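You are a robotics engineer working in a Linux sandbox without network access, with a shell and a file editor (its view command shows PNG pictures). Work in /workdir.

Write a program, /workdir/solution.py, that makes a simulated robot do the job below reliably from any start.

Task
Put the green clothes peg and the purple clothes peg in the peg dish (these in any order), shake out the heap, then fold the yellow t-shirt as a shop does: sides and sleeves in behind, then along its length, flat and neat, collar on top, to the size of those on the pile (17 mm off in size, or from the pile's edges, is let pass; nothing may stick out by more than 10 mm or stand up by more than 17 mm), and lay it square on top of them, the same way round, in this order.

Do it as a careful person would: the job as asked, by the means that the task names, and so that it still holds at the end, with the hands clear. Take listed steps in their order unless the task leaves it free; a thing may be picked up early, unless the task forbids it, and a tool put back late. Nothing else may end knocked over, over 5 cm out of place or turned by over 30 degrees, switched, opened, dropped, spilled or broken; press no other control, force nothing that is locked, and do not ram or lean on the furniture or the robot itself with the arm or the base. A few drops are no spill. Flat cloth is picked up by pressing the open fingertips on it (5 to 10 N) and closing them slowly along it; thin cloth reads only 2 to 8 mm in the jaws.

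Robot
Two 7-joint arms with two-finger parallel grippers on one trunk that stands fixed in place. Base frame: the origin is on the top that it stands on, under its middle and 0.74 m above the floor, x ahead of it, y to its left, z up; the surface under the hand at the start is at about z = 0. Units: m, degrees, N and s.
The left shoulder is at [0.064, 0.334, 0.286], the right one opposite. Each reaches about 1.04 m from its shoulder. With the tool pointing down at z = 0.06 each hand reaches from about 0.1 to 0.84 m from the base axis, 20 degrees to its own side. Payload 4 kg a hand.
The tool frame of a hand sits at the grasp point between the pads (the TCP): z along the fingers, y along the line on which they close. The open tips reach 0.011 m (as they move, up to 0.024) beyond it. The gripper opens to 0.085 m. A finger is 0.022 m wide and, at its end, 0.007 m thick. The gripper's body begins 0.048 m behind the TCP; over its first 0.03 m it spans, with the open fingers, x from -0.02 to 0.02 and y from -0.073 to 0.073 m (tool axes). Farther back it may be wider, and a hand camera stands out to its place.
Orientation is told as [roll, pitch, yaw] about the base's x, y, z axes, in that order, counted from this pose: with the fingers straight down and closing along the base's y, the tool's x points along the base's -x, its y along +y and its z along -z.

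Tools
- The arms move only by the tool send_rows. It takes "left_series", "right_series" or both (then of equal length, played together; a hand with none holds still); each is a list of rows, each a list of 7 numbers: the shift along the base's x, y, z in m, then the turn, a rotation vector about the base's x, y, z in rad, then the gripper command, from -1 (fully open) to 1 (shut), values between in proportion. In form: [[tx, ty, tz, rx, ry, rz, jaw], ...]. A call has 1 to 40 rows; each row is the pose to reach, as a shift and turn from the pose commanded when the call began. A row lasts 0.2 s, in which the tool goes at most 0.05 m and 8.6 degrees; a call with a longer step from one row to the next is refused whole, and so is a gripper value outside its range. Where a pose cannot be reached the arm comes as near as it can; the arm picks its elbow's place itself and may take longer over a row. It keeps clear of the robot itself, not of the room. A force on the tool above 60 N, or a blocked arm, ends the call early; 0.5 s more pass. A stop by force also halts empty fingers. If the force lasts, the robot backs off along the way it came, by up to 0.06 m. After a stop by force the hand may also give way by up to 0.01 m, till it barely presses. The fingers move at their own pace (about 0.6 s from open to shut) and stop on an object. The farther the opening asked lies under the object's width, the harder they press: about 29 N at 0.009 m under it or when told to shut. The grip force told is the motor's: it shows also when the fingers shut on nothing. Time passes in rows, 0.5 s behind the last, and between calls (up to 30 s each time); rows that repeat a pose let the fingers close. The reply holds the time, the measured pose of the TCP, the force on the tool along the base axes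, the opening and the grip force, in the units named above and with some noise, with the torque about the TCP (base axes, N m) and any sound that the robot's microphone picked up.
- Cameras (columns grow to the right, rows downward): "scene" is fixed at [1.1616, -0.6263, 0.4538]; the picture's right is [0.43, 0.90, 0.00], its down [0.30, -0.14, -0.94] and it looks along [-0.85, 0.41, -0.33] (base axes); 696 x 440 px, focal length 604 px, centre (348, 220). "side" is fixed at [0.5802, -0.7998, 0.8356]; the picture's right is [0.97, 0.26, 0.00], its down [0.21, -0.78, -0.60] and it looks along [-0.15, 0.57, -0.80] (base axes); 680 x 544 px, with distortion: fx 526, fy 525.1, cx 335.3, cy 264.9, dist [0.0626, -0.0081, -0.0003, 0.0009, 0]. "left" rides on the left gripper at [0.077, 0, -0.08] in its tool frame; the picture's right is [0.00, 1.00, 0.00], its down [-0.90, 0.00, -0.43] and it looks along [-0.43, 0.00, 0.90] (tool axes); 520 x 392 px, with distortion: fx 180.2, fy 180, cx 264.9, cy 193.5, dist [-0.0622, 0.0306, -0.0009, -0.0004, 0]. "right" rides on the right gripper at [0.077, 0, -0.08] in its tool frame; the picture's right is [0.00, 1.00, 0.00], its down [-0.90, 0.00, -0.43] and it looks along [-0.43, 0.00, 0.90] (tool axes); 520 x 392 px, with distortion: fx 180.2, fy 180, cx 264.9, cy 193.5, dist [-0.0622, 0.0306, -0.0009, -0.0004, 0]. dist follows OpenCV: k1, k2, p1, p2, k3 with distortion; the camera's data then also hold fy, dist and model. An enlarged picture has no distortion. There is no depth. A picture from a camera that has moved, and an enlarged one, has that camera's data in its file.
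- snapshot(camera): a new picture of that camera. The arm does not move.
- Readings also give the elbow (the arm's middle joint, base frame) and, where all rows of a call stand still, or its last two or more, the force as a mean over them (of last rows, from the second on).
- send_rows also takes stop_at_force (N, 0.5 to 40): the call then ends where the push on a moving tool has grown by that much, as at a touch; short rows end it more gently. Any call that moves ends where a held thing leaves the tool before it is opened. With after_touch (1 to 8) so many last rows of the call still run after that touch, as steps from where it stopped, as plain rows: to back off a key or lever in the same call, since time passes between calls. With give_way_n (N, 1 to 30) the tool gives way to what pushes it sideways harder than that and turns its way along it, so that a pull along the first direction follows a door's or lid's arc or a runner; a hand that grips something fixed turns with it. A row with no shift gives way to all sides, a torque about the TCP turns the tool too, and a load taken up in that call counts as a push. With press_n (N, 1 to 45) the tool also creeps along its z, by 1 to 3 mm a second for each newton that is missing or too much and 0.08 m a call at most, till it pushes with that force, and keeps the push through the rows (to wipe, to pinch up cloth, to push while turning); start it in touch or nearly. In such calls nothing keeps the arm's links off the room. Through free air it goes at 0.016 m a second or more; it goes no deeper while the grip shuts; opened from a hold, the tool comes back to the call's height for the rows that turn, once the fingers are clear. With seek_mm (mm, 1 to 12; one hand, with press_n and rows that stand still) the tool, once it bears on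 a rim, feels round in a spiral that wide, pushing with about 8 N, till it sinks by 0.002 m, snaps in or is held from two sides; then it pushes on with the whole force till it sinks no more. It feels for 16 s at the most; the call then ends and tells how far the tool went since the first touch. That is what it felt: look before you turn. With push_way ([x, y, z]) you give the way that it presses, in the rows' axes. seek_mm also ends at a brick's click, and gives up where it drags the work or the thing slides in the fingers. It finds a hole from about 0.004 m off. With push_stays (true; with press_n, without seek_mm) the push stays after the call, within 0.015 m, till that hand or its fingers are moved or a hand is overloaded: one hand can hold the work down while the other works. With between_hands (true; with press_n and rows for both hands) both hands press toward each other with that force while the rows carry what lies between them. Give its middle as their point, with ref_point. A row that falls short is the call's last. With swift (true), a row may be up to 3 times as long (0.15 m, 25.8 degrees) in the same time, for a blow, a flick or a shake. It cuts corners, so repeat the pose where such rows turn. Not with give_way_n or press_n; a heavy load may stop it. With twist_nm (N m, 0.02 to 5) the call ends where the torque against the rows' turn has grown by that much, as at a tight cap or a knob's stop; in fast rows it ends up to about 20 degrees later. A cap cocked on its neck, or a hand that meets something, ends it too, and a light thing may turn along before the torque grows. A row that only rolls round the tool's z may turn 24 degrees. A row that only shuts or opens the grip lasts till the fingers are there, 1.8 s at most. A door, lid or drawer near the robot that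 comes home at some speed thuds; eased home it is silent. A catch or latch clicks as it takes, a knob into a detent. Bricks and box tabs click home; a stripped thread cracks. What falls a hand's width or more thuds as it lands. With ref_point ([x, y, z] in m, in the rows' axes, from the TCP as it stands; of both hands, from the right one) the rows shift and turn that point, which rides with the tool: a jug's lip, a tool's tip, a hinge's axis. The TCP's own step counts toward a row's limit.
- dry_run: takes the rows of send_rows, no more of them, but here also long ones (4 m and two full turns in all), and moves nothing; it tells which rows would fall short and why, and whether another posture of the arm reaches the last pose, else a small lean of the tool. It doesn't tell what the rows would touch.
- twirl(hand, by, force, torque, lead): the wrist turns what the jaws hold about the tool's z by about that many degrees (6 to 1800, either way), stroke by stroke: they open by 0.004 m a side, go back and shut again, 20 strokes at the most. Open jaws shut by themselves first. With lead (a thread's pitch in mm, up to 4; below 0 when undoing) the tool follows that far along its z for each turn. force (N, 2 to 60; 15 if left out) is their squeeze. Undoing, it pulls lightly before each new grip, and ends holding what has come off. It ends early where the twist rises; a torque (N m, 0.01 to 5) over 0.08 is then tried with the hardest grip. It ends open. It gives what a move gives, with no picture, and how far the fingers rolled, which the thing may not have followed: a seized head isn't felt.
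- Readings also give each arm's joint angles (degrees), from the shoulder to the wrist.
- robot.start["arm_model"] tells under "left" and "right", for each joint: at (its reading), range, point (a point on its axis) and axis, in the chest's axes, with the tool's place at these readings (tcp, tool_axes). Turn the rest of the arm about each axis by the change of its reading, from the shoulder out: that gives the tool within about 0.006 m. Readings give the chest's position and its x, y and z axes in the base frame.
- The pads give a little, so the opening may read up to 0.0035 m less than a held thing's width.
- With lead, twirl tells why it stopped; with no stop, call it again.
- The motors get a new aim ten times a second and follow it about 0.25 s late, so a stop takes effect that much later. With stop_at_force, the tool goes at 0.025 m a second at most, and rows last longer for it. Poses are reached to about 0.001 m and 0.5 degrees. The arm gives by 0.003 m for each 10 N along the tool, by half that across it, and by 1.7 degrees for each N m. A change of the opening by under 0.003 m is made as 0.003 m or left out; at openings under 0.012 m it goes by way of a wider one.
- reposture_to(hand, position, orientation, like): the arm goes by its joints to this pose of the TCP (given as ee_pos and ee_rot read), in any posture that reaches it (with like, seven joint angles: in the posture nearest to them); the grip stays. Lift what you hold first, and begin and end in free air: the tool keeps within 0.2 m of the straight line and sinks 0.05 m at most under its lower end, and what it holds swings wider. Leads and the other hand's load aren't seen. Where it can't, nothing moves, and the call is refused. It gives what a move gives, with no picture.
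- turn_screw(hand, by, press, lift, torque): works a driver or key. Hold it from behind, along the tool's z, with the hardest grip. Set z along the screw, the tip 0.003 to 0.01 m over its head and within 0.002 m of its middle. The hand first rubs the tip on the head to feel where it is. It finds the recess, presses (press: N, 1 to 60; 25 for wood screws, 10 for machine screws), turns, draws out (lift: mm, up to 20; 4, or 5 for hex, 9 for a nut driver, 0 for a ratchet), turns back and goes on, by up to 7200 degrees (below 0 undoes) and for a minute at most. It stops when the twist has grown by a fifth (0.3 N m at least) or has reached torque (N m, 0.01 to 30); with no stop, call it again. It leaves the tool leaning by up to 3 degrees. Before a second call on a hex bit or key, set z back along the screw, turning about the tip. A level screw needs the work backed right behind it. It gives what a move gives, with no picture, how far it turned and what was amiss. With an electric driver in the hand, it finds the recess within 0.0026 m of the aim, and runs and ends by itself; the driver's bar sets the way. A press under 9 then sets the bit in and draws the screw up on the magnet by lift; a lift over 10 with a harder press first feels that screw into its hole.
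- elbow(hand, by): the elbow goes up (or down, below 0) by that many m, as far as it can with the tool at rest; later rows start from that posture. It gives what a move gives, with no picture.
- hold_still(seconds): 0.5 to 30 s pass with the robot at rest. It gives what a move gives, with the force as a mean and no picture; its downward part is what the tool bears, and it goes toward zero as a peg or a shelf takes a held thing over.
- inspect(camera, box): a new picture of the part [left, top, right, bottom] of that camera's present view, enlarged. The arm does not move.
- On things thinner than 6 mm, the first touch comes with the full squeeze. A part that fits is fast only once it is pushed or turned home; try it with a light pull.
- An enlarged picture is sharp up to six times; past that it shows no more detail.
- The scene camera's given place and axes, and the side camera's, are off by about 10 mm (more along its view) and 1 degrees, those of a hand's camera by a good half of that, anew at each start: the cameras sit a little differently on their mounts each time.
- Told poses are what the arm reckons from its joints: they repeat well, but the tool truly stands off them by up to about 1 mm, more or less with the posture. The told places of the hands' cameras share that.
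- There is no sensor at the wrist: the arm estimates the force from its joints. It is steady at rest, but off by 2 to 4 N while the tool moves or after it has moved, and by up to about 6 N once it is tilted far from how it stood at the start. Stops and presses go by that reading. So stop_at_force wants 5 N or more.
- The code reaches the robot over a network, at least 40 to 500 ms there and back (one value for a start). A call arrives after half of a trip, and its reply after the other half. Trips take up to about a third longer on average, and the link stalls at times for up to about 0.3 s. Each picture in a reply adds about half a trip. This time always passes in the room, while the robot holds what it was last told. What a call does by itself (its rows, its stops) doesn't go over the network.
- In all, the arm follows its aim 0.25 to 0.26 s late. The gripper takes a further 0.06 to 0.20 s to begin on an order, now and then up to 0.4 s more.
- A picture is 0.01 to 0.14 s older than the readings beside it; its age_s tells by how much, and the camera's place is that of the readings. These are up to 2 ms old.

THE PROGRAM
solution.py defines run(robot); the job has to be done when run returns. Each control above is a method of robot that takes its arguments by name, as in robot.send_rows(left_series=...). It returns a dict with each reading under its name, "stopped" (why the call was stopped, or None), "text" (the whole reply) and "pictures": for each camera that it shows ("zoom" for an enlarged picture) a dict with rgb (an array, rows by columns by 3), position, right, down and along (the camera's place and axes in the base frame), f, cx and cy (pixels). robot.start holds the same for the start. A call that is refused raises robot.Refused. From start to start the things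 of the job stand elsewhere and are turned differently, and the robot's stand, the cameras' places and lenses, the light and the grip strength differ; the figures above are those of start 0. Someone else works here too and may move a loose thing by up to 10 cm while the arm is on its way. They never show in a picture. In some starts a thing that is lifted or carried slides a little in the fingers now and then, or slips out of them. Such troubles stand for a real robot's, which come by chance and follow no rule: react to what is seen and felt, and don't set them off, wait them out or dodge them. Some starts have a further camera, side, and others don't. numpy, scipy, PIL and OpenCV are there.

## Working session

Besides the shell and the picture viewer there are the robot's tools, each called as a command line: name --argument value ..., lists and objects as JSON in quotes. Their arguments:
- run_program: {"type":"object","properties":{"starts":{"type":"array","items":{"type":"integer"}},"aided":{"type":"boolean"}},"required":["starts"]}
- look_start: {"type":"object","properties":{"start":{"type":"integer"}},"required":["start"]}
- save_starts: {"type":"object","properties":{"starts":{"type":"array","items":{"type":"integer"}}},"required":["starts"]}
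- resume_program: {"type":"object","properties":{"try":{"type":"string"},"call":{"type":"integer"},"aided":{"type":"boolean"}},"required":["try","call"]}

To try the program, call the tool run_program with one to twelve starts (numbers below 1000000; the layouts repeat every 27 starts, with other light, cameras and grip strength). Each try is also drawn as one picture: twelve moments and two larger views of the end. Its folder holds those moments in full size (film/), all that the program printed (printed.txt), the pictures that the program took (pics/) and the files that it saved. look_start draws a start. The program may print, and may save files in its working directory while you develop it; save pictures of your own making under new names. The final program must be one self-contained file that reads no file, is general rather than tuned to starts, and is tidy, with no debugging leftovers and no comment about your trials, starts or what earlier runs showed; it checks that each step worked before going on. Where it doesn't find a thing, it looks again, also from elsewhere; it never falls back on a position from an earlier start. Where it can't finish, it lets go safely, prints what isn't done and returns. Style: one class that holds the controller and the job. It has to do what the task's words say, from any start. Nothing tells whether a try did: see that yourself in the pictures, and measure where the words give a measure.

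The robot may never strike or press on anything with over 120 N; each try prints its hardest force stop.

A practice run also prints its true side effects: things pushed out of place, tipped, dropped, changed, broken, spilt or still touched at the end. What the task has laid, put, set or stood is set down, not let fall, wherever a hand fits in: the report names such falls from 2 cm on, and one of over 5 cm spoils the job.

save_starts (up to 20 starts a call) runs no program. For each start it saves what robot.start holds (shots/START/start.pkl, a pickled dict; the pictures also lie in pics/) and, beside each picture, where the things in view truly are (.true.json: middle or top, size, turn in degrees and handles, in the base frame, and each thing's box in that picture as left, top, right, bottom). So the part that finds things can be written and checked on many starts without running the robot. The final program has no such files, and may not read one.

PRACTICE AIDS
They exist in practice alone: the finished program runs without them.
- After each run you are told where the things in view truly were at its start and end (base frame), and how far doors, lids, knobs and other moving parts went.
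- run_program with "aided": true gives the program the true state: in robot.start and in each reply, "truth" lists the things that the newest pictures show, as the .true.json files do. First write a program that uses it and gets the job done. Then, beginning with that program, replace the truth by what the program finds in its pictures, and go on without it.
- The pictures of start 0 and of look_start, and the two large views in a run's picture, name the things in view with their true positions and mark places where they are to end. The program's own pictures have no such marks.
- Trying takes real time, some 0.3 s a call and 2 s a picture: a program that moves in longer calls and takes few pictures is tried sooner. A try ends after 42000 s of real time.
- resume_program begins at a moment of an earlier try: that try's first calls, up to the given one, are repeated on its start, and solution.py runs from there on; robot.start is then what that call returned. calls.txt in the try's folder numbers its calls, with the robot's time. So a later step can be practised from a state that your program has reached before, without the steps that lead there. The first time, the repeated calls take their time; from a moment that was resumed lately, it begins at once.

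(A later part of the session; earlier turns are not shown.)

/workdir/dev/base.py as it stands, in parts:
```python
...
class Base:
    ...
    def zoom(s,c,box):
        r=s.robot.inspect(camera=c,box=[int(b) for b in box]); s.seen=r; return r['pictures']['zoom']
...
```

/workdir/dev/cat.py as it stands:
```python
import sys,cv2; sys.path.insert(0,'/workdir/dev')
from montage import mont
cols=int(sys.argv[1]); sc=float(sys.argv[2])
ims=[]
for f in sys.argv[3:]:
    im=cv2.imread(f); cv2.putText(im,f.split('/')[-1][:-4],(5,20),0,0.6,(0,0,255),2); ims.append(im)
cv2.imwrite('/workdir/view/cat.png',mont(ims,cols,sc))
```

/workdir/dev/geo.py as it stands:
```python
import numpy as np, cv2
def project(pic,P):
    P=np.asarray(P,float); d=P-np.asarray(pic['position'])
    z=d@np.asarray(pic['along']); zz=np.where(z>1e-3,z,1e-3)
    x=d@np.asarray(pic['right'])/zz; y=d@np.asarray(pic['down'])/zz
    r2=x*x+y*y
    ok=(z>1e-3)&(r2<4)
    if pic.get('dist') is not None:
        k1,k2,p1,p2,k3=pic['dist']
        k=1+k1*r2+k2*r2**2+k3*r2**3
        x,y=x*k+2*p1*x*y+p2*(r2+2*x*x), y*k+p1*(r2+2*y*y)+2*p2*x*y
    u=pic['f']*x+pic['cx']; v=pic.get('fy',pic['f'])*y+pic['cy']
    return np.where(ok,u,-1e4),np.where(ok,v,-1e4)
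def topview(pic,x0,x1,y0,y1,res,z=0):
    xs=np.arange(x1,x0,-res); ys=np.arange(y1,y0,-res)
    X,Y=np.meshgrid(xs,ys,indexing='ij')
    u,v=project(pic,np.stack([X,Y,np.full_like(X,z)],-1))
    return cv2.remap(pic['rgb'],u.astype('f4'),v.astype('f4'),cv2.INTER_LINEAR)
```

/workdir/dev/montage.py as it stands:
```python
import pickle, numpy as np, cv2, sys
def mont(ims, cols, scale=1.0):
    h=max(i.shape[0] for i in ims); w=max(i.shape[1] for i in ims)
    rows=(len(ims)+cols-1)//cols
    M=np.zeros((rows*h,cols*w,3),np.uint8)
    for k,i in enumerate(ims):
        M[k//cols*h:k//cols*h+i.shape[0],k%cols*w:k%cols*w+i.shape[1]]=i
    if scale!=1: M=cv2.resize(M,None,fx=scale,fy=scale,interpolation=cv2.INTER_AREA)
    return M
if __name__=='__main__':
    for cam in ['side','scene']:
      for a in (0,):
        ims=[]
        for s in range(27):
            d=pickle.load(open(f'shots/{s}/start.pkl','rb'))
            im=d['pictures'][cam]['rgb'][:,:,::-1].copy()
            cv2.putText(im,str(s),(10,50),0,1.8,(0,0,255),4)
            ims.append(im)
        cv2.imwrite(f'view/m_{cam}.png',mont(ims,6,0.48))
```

```bash
cd /workdir; F=""; for s in 10 37 64 91 118 145; do F="$F $(ls runs/006_start$s/pics/*zoom.png | head -2 | tr '\n' ' ')"; done; python3 dev/cat.py 4 0.9 $F; for s in 10 91; do echo == $s; grep -vE '^\.\.|off by' runs/006_start$s/printed.txt | sed 's/own_corners//' | cut -c1-175 | head -20; done; for s in 37 64 118 145; do echo == $s; grep -E 'pinch|span|hem|lift' runs/006_start$s/printed.txt | cut -c1-150|sed -E 's/\[0\.[^]]*\]//g'; done
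```

```text
== 10
[78s t=29.7] over l [0.6165, 0.2782, 0.1623] F[0.9, 0.3, -0.5] g0.0397/0.1 r [0.4862, 0.153, 0.162] F[-0.2, -0.6, 0.3] g0.0397/0.1 
[116s t=31.4] down l [0.6168, 0.2781, 0.0252] F[-0.9, 0.7, 4.4] g0.04/0.6 r [0.4869, 0.154, 0.0279] F[-0.1, -1.4, 10.1] g0.04/0.6 
[222s t=32.7] pinch l [0.6167, 0.278, 0.0274] F[0.4, 2.2, 4.5] g0.0049/22.6 r [0.4877, 0.154, 0.0299] F[0.7, -0.8, 6.7] g0.0061/23.1 
[477s t=35.7] lift l [0.4597, 0.3458, 0.4602] F[2.1, 0.2, 0.6] g0.0043/22.5 r [0.5387, -0.0257, 0.4596] F[0.1, -1.0, 0.6] g0.0055/22.8 
[697s t=37.4] stretch l [0.4574, 0.3614, 0.4601] F[0.8, -2.5, 0.4] g0.0043/22.7 r [0.5412, -0.0391, 0.4598] F[-1.3, 2.7, 0.7] g0.0055/22.3 stopped in row 1 (right hand): the f
span 0.408769737190352
   T {'': [[0.56, 0.006, 0.18], [0.505, 0.292, 0.188], [0.462, 0.369, 0.442], [0.55, -0.05, 0.439]], 'neck': [0.519, 0.147, 0.342], 'lies_open': 0.13, 'top_z': 0.455}
[893s t=40.8] shake l [0.4583, 0.3534, 0.4603] F[2.2, 0.3, 0.2] g0.0043/22.5 r [0.5401, -0.0326, 0.4584] F[-0.5, -0.3, 0.1] g0.0055/22.5 
   T {'': [[0.544, -0.002, 0.175], [0.483, 0.292, 0.181], [0.464, 0.361, 0.443], [0.548, -0.044, 0.438]], 'neck': [0.51, 0.145, 0.333], 'lies_open': 0.12, 'top_z': 0.454}
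[1058s t=44.5] lay l [0.2693, 0.2291, 0.0602] F[0.2, 2.9, 0.6] g0.0043/22.8 r [0.3506, -0.1491, 0.0591] F[0.8, 1.4, 0.4] g0.0055/22.9 
[1094s t=45.5] open l [0.2694, 0.2292, 0.0603] F[-0.2, 3.0, 0.4] g0.0304/0.0 r [0.3508, -0.1492, 0.0594] F[0.5, -0.2, 0.9] g0.0304/0.0 
[1125s t=47.9] clear l [0.4483, 0.2004, 0.3799] F[0.5, 2.3, 0.7] g0.0853/0.1 r [0.3307, -0.3311, 0.2501] F[0.9, 0.5, 0.1] g0.0304/0.1 
   T {'': [[0.534, 0.012, 0.035], [0.414, 0.245, 0.012], [0.268, 0.23, 0.011], [0.345, -0.165, 0.023]], 'neck': [0.378, 0.034, 0.002], 'lies_open': 0.53, 'top_z': 0.045}
hem 0.26208586379276544
[1145s t=53.1] over l [0.4082, 0.2284, 0.1631] F[0.2, 2.5, 0.4] g0.0348/0.0 r [0.5186, 0.0171, 0.162] F[0.8, -0.8, 0.5] g0.0357/0.0 
[1191s t=55.5] down l [0.4088, 0.2288, 0.0253] F[1.9, 1.2, 4.4] g0.0348/0.6 r [0.5177, 0.017, 0.0362] F[-9.7, -8.3, 29.8] g0.0319/10.6 
[1224s t=56.5] pinch l [0.4081, 0.2281, 0.0268] F[0.6, 2.3, 0.0] g0.0032/22.6 r [0.5226, 0.0228, 0.0273] F[-0.5, -0.3, 6.3] g0.0023/22.7 stopped in row 1 (right hand): the for
[1311s t=59.5] lift l [0.4036, 0.2804, 0.49] F[0.5, 0.2, 0.7] g0.0029/22.5 r [0.5551, 0.0989, 0.489] F[-0.4, -2.3, -0.1] g0.0023/22.6 
[1356s t=61.7] stretch l [0.3883, 0.299, 0.4896] F[3.3, -0.9, 1.6] g0.0029/22.0 r [0.5699, 0.0817, 0.4892] F[-2.6, 0.5, 0.9] g0.0023/23.3 stopped in row 1 (right hand): the fo
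span 0.28297586564286414
== 91
[80s t=29.7] over l [0.6213, 0.2822, 0.1632] F[2.6, -2.7, 1.8] g0.0299/0.0 r [0.4811, 0.148, 0.1634] F[0.7, 0.1, 0.5] g0.0297/0.1 
[119s t=31.3] down l [0.6217, 0.2818, 0.026] F[-1.4, -1.1, 3.8] g0.0299/0.4 r [0.4822, 0.149, 0.0276] F[0.4, 0.9, 7.4] g0.0299/0.0 
[296s t=33.9] pinch l [0.622, 0.2819, 0.0269] F[0.5, -2.5, 3.0] g0.0044/10.6 r [0.4825, 0.1488, 0.0282] F[2.3, 0.6, 4.4] g0.0039/9.9 
[546s t=37.5] lift l [0.4607, 0.346, 0.4597] F[1.1, -3.9, -1.0] g0.0039/9.2 r [0.5396, -0.0254, 0.4604] F[-0.1, 1.3, 1.3] g0.0037/10.1 
[645s t=39.1] stretch l [0.4585, 0.358, 0.4595] F[2.7, -6.3, 0.4] g0.0039/9.8 r [0.5412, -0.0369, 0.4603] F[-0.2, 2.9, 1.5] g0.0037/9.3 stopped in row 1 (right hand): the forc
span 0.4032318684772005
   T {'': [[0.568, -0.012, 0.183], [0.496, 0.275, 0.168], [0.466, 0.359, 0.44], [0.584, -0.046, 0.374]], 'neck': [0.511, 0.146, 0.335], 'lies_open': 0.17, 'top_z': 0.454}
[800s t=43.5] shake l [0.459, 0.3508, 0.4603] F[1.0, -3.2, -0.5] g0.0039/9.5 r [0.5399, -0.03, 0.4603] F[-0.8, 1.5, 0.8] g0.0037/9.2 
   T {'': [[0.569, -0.017, 0.182], [0.496, 0.274, 0.161], [0.467, 0.352, 0.441], [0.583, -0.043, 0.375]], 'neck': [0.509, 0.145, 0.327], 'lies_open': 0.17, 'top_z': 0.454}
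[910s t=47.0] lay l [0.2686, 0.2259, 0.0604] F[0.5, -3.5, 0.4] g0.0039/9.4 r [0.3501, -0.1463, 0.0593] F[0.0, 1.4, 0.6] g0.0037/9.1 
[946s t=48.2] open l [0.2694, 0.226, 0.0606] F[-0.1, -2.3, 1.0] g0.0299/0.0 r [0.3495, -0.1466, 0.0603] F[0.2, 1.5, 1.8] g0.0297/0.0 
[964s t=50.9] clear l [0.4482, 0.2006, 0.381] F[-0.1, -0.7, -3.1] g0.0851/0.0 r [0.3301, -0.3314, 0.2503] F[1.6, 2.4, -1.1] g0.0297/0.1 
   T {'': [[0.572, 0.006, 0.024], [0.458, 0.245, 0.011], [0.234, 0.23, 0.014], [0.391, -0.158, 0.006]], 'neck': [0.379, 0.038, 0.002], 'lies_open': 0.58, 'top_z': 0.052}
hem 0.2647961480082367
[978s t=54.8] over l [0.4517, 0.2287, 0.1642] F[1.3, -3.0, -1.3] g0.0347/0.1 r [0.5565, 0.0116, 0.1645] F[-0.5, 0.1, 1.1] g0.0347/0.1 
[1007s t=56.4] down l [0.452, 0.2291, 0.0252] F[-1.2, 0.1, 4.2] g0.0347/0.3 r [0.5584, 0.013, 0.0368] F[-2.4, -0.7, 21.1] g0.0361/3.9 
[1082s t=58.0] pinch l [0.4524, 0.2285, 0.0265] F[0.2, -2.3, 2.2] g0.0023/34.7 r [0.5557, 0.0174, 0.0281] F[0.8, 1.3, 2.6] g0.0016/34.9 stopped in row 5 (right hand): the forc
[1188s t=61.8] lift l [0.4044, 0.2811, 0.4891] F[0.1, -0.5, -0.3] g0.0023/34.7 r [0.5566, 0.0972, 0.4894] F[-0.5, 0.7, 2.3] g0.0016/35.0 
[1243s t=64.2] stretch l [0.387, 0.3, 0.4898] F[1.1, -0.8, -0.4] g0.0023/34.8 r [0.5723, 0.0786, 0.4889] F[-2.0, 3.4, 1.7] g0.0016/34.7 
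span 0.2887961480082367
== 37
[201s t=32.1] pinch l  F[-0.1, -1.4, 4.0] g0.0038/6.4 r  F[1.1, -1.0, 5.1] g0.0045/8.0 
[359s t=34.9] lift l  F g0.0038/5.9 r  F[1.1, 0.3, -0.7] g0.0038/7.3 
span 0.4140726441386324
hem 0.26967573120323596
[963s t=55.4] pinch l  F g0.0058/4.7 r  F[-17.3, -10.7, 47.4] g0.0096/16.1 
[1108s t=59.2] lift l  F g0.0035/28.8 r  F[-0.3, -0.1, 0.4] g0.0038/28.1 
span 0.2666352485034527
== 64
[263s t=33.8] pinch l  F[-0.9, 0.5, 4.9] g0.0045/26.9 r  F[3.1, 1.3, 6.5] g0.0061/17.6 
[551s t=37.3] lift l  F[-0.2, -2.5, 0.1] g0.0045/26.2 r  F[2.7, 1.4, -0.5] g0.0058/16.5 
span 0.4089280787082323
hem 0.25419087316424244
[1174s t=59.0] pinch l  F g0.0029/5.8 r  F[-12.2, 4.9, -16.4] g0.0112/0.0 
[1243s t=61.1] lift l  F g0.0029/5.8 r  F[-1.0, 1.0, 3.9] g0.0006/0.0 stopped in row 3 (r
span 0.2710830924199794
== 118
[212s t=32.9] pinch l  F[-1.2, 0.0, 4.3] g0.0051/42.3 r  F[-0.8, 0.2, 7.4] g0.0211/1.9 
[502s t=36.5] lift l  F[-1.7, -1.6, -0.6] g0.0048/43.0 r  F[-2.1, 2.3, 1.9] g0.008/23.4 
span 0.4032665294913072
hem 0.2575965838282798
[1215s t=59.1] pinch l  F[-1.1, 0.3, 6.3] g0.0064/6.9 r  F[-9.5, -6.8, 50.2] g0.0035/13.6 
[1332s t=62.6] lift l  F[-0.8, -0.4, -0.4] g0.0035/42.7 r  F[-0.3, 1.9, 1.7] g0.0024/8.2 
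span 0.2685714744660287
== 145
[188s t=32.9] pinch l  F[-0.3, 4.0, 7.1] g0.002/27.5 r  F[-3.1, 2.0, 6.4] g0.004/28.0 
[423s t=36.4] lift l  F g0.002/27.3 r  F[-2.5, 2.5, -1.0] g0.004/28.1 
span 0.4013936903953005
hem 0.27056422527747453
[1103s t=60.4] pinch l  F g0.0032/8.4 r  F[-6.2, 1.9, 30.2] g0.0116/20.7 
[1207s t=63.2] lift l  F[-0.6, 3.1, -1.6] g0.0032/8.1 r  F[-3.2, 0.3, -0.2] g0.0004/0.1 stopped in row
span 0.27369091674859586
```

View /workdir/view/cat.png

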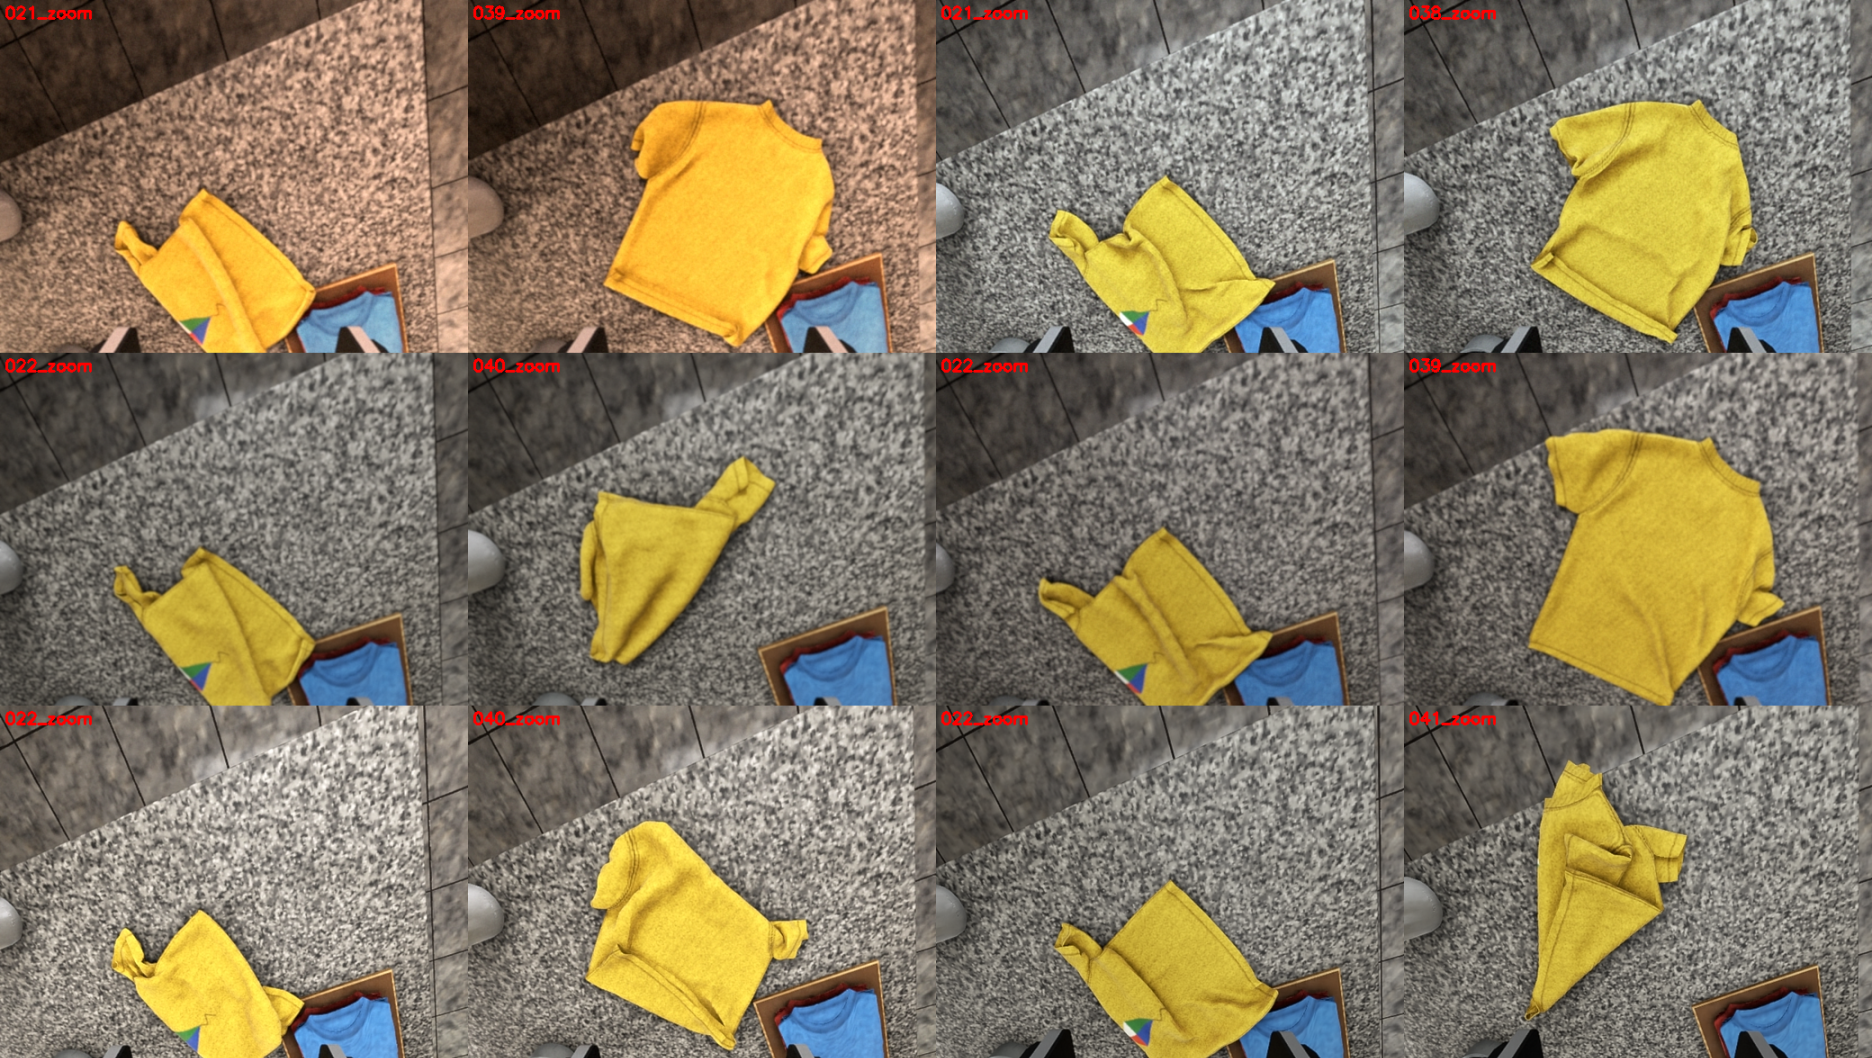

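```bash
cd /workdir; cat >> dev/geo.py <<'E'
import json
def load(f):
    d=json.load(open(f[:-4]+'.json')); d={k:(np.array(v) if isinstance(v,list) else v) for k,v in d.items()}
    d['rgb']=cv2.imread(f)[:,:,::-1].copy(); return d
def frameview(pic,o,a,x0,x1,y0,y1,res,z=0.004,grid=0.05):
    """view in a frame at o whose +y points along angle a"""
    f=np.array([np.cos(np.radians(a)),np.sin(np.radians(a))]); r=np.array([f[1],-f[0]])
    X,Y=np.meshgrid(np.arange(x0,x1,res),np.arange(y1,y0,-res))
    P=np.array(o)+X[...,None]*r+Y[...,None]*f
    u,v=project(pic,np.concatenate([P,np.full(X.shape+(1,),z)],-1))
    im=cv2.remap(pic['rgb'],u.astype('f4'),v.astype('f4'),cv2.INTER_CUBIC)[:,:,::-1].copy()
    if grid:
      for x in np.arange(np.ceil(x0/grid)*grid,x1,grid):
        for y in np.arange(np.ceil(y0/grid)*grid,y1,grid): cv2.circle(im,(int(round((x-x0)/res)),int(round((y1-y)/res))),2,(255,0,0) if abs(x)>1e-6 and abs(y)>1e-6 else (0,0,255),-1)
    return im
E
python3 - <<'E'
import sys; sys.path.insert(0,'dev')
from geo import *; from montage import mont
a=frameview(load('runs/006_start91/pics/038_zoom.png' if 0 else sorted(__import__('glob').glob('runs/006_start91/pics/*zoom.png'))[1]),[0.27,-0.003],39.8,-0.28,0.28,-0.05,0.48,0.0007)
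b=frameview(load('runs/003_start1/pics/003_zoom.png'),[0.497,-0.144],91,-0.15,0.15,-0.2,0.18,0.0005,z=0.052)
cv2.imwrite('view/a.png',mont([a,b],2))
E
R=runs/006_start91/pics; ls $R | grep png | tr '\n' ' '; python3 dev/cat.py 3 0.8 $(ls $R/*side.png $R/*scene.png | grep -v 000_ | tail -7 | head -6)
```

```text
000_left.png 000_right.png 000_scene.png 000_side.png 012_side.png 015_side.png 016_scene.png 021_side.png 022_zoom.png 027_left.png 028_right.png 032_side.png 033_scene.png 038_side.png 039_zoom.png 040_zoom.png 041_zoom.png 
```

View /workdir/view/a.png

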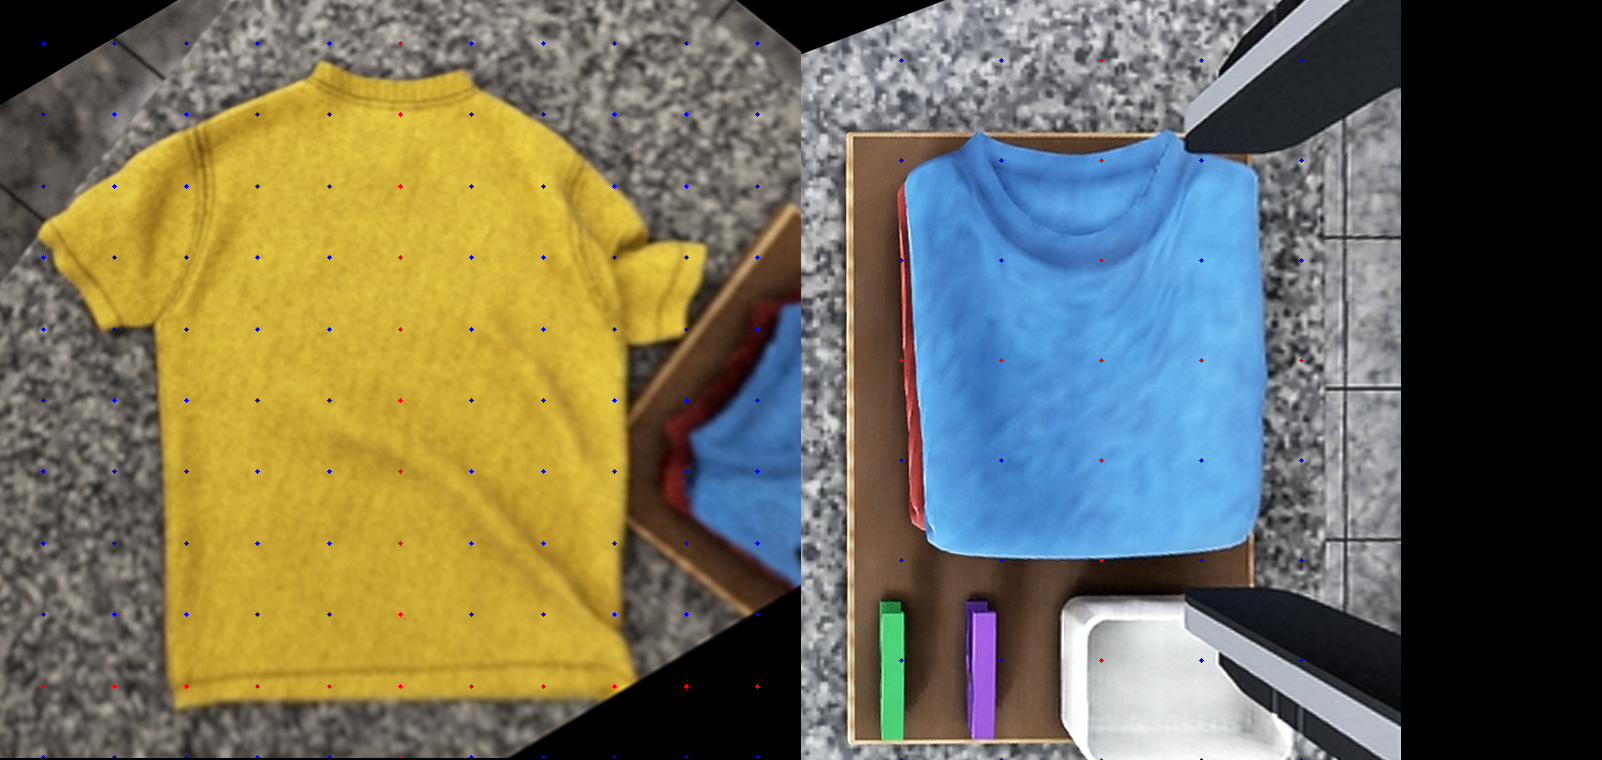

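View /workdir/view/cat.png

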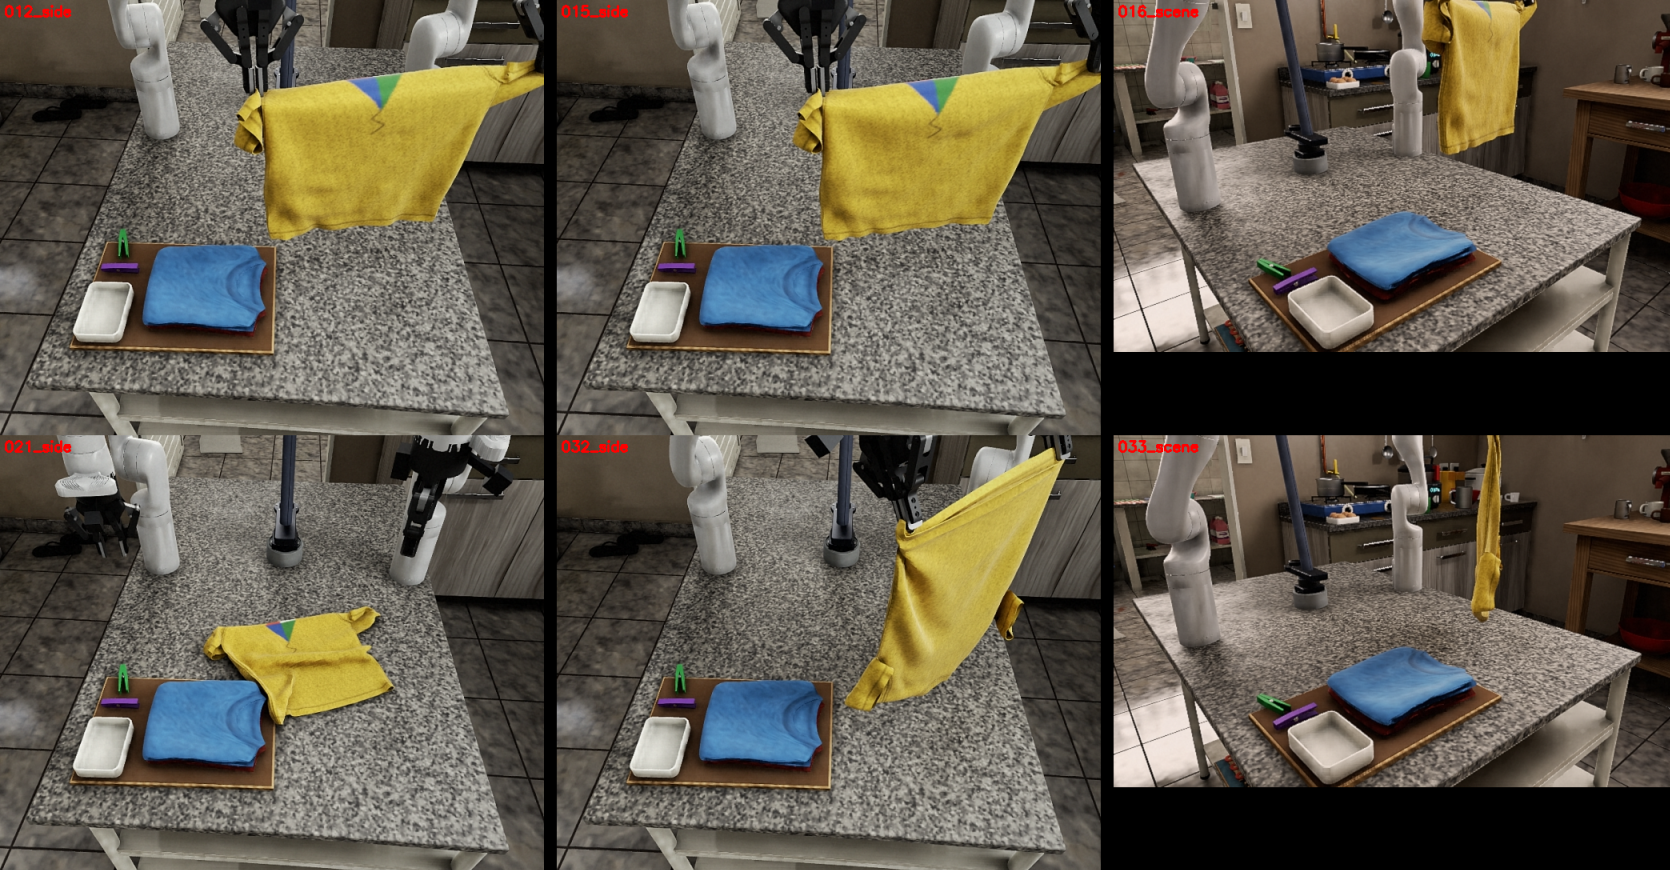

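```bash
cd /workdir; ls; ls dev runs; cat dev/base.py
```

```text
dev
pics
runs
shots
solution.py
start0
view
dev:
base.py
cat.py
e1.py
e2.py
fake.py
geo.py
montage.py
tops.py

runs:
003_start1
004_start0
004_start13
004_start19
004_start2
004_start20
004_start21
004_start24
004_start26
004_start4
004_start5
004_start7
004_start8
005_start10
005_start118
005_start145
005_start37
005_start64
005_start91
006_start10
006_start118
006_start145
006_start37
006_start64
006_start91
import numpy as np, cv2, time, os, sys
from scipy.spatial.transform import Rotation as Rot
HANDS=('left','right')
SH={'left':np.array([.06,.33]),'right':np.array([.06,-.33])}
def az(h,p): d=np.array(p[:2])-SH[h]; return np.degrees(np.arctan2(d[1],d[0]))
def like(h,p,yaw):
    a=az(h,p); rel=(yaw-a)%360
    return [float(x) for x in ([-a,15,0,90,0,75,180-rel] if h=='left' else [a,15,0,90,0,75,rel-180])]
def rot(q): return Rot.from_rotvec([q[4],-q[3],0],degrees=True)*Rot.from_euler('z',q[5],degrees=True)
def unit(v): v=np.array(v,float); return v/np.linalg.norm(v)
def ang(v): return np.degrees(np.arctan2(v[1],v[0]))
def dirv(a): return np.array([np.cos(np.radians(a)),np.sin(np.radians(a))])
def ext(g): return float(np.interp(g,[0,.02,.04,.06,.085],[.0243,.0236,.0215,.0179,.011]))
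def tool_z(lean):
    a=np.radians(np.linalg.norm(lean)); t=np.array(lean)/max(np.linalg.norm(lean),1e-9)
    return np.array([*(t*np.sin(a)),-np.cos(a)])
def reach_ok(h,p,lean):
    z=tool_z(lean); w=np.array(p)-0.3095*z-[*SH[h],0.2858]; d=np.linalg.norm(w); r=np.hypot(w[0],w[1])
    if not 0.262<d<0.712 or r<0.1: return False
    el=np.arctan2(w[2],r)-np.arccos((d*d+.3143**2-.4208**2)/(2*d*.3143))
    f=np.array([w[0]/r*np.cos(el),w[1]/r*np.cos(el),np.sin(el)])
    return np.degrees(np.arccos(f@z))<108
def auto_lean(h,p,lean):
    out=unit(np.array(p[:2])-SH[h])
    for a in range(0,70,1):
        for sg in(1,-1):
            if reach_ok(h,p,lean+out*a*sg): return lean+out*a*sg
    print('unreachable',h,p); return lean
class Base:
    def __init__(s,robot):
        s.robot=robot; s.last=s.seen=robot.start; s.q={}; s.t0=time.time()
        for h in HANDS:
            s.q[h]=np.zeros(7); s.sync(h); g=s.last[h+'_finger_gap']; s.q[h][6]=0 if s.last[h+'_grasp_force']>10 else g
    def sync(s,h):
        R=Rot.from_euler('xyz',s.last[h+'_ee_rot'],degrees=True); z=R.apply([0,0,1])
        ax=np.cross([0,0,1],z); n=np.linalg.norm(ax); lean=ax/max(n,1e-9)*np.arctan2(n,z[2])
        yaw=(Rot.from_rotvec(lean).inv()*R).as_euler('xyz',degrees=True)[2]
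        j=s.last[h+'_joint angles']; p=s.last[h+'_ee_pos']
        est=az(h,p)+(180-j[6] if h=='left' else 180+j[6])
        yaw+=360*np.round((est-yaw)/360)
        s.q[h][:6]=[*p,-np.degrees(lean[1]),np.degrees(lean[0]),yaw]
    def truth(s,name='yellow t-shirt'):
        t=s.seen.get('truth')
        if isinstance(t,dict): t=t.get('things')
        for x in t or []:
            if x['name']==name and 'centre' in x: return x
    def log(s,tag,hands=HANDS):
        r=s.last
        print(f"[{time.time()-s.t0:.0f}s t={r['time']}] {tag}",*[f"{h[0]} {r[h+'_ee_pos']} F{r[h+'_wrist_force']} g{r[h+'_finger_gap']}/{r[h+'_grasp_force']}" for h in hands],(r['stopped'] or '')[:70],flush=True)
    def move(s,segs,tag='',step=0.048,turn=8.2,chunk=22,**kw):
        """segs: list of dict(left=q,right=q,n=rows); q may be dict of changes"""
        if kw.get('swift'): step,turn=step*3,turn*3
        hands=[h for h in HANDS if any(h in g for g in segs)]
        cur={h:s.q[h].copy() for h in hands}; rows={h:[] for h in hands}
        for g in segs:
            new={h:s.goal(cur[h],g.get(h)) for h in hands}; n=g.get('n',1)
            for h in hands:
                if h in g and 'lean' in g[h]: new[h][3:5]=auto_lean(h,new[h][:3],new[h][3:5])
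            for h in hands:
                d=new[h]-cur[h]
                n=max(n,int(np.ceil(np.linalg.norm(d[:3])/g.get('step',step)-1e-9)),int(np.ceil(np.linalg.norm(d[3:6])/turn-1e-9)))
            for h in hands:
                for k in range(1,n+1):
                    q=cur[h]+(new[h]-cur[h])*k/n
                    if not g.get('ramp'): q[6]=new[h][6]
                    rows[h].append(q)
            cur=new
        N=len(rows[hands[0]])
        M=int(np.ceil(N/np.ceil(N/chunk)))
        for a in range(0,N,M):
            args={h+'_series':[[*map(float,q[:3]-s.q[h][:3]),*map(float,(rot(q)*rot(s.q[h]).inv()).as_rotvec()),float(np.clip(1-2*q[6]/.085,-1,1))] for q in rows[h][a:a+M]] for h in hands}
            s.last=r=s.robot.send_rows(**args,**kw)
            for h in hands:
                s.q[h]=rows[h][a:a+M][-1].copy(); err=np.linalg.norm(s.q[h][:3]-r[h+'_ee_pos'])
                if r['stopped'] or 'press_n' in kw or err>0.012:
                    if err>0.012: print('  off by',h,round(err,3),[l for l in r['text'].split(chr(10)) if 'short' in l or 'angles' in l])
                    s.sync(h)
            s.log(tag,hands)
            if r['stopped']: break
        return r
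    def goal(s,q,c):
        q=q.copy()
        if c is None: return q
        for k,v in c.items():
            if k=='p': q[:len(v)]=v
            elif k=='d': q[:len(v)]+=v
            elif k=='z': q[2]=v
            elif k=='lean': q[3:5]=v
            elif k=='yaw': q[5]=v
            elif k=='gap': q[6]=v
        return q
    def yaw_for(s,h,p,close_dir,prefer):
        a=az(h,p); c=[close_dir-90+180*k for k in range(-3,5)]
        c=[y for y in c if 15<y-a<345]
        return min(c,key=lambda y:abs(y-prefer))
    def home(s):
        for h,p,yaw in (('left',[0.40,0.30,0.35],270),('right',[0.40,-0.30,0.35],90)):
            s.last=s.robot.reposture_to(hand=h,position=p,orientation=[0,0,(yaw+180)%360-180],like=like(h,p,yaw)); s.sync(h)
    def snap(s,c):
        r=s.robot.snapshot(camera=c); s.seen=r; return r['pictures'][c]
    def zoom(s,c,box):
        r=s.robot.inspect(camera=c,box=[int(b) for b in box]); s.seen=r; return r['pictures']['zoom']
    def tell(s):
        t=s.truth()
        if t: print('   T',{k:t[k] for k in('own_corners','neck','lies_open','top_z')},flush=True)
```

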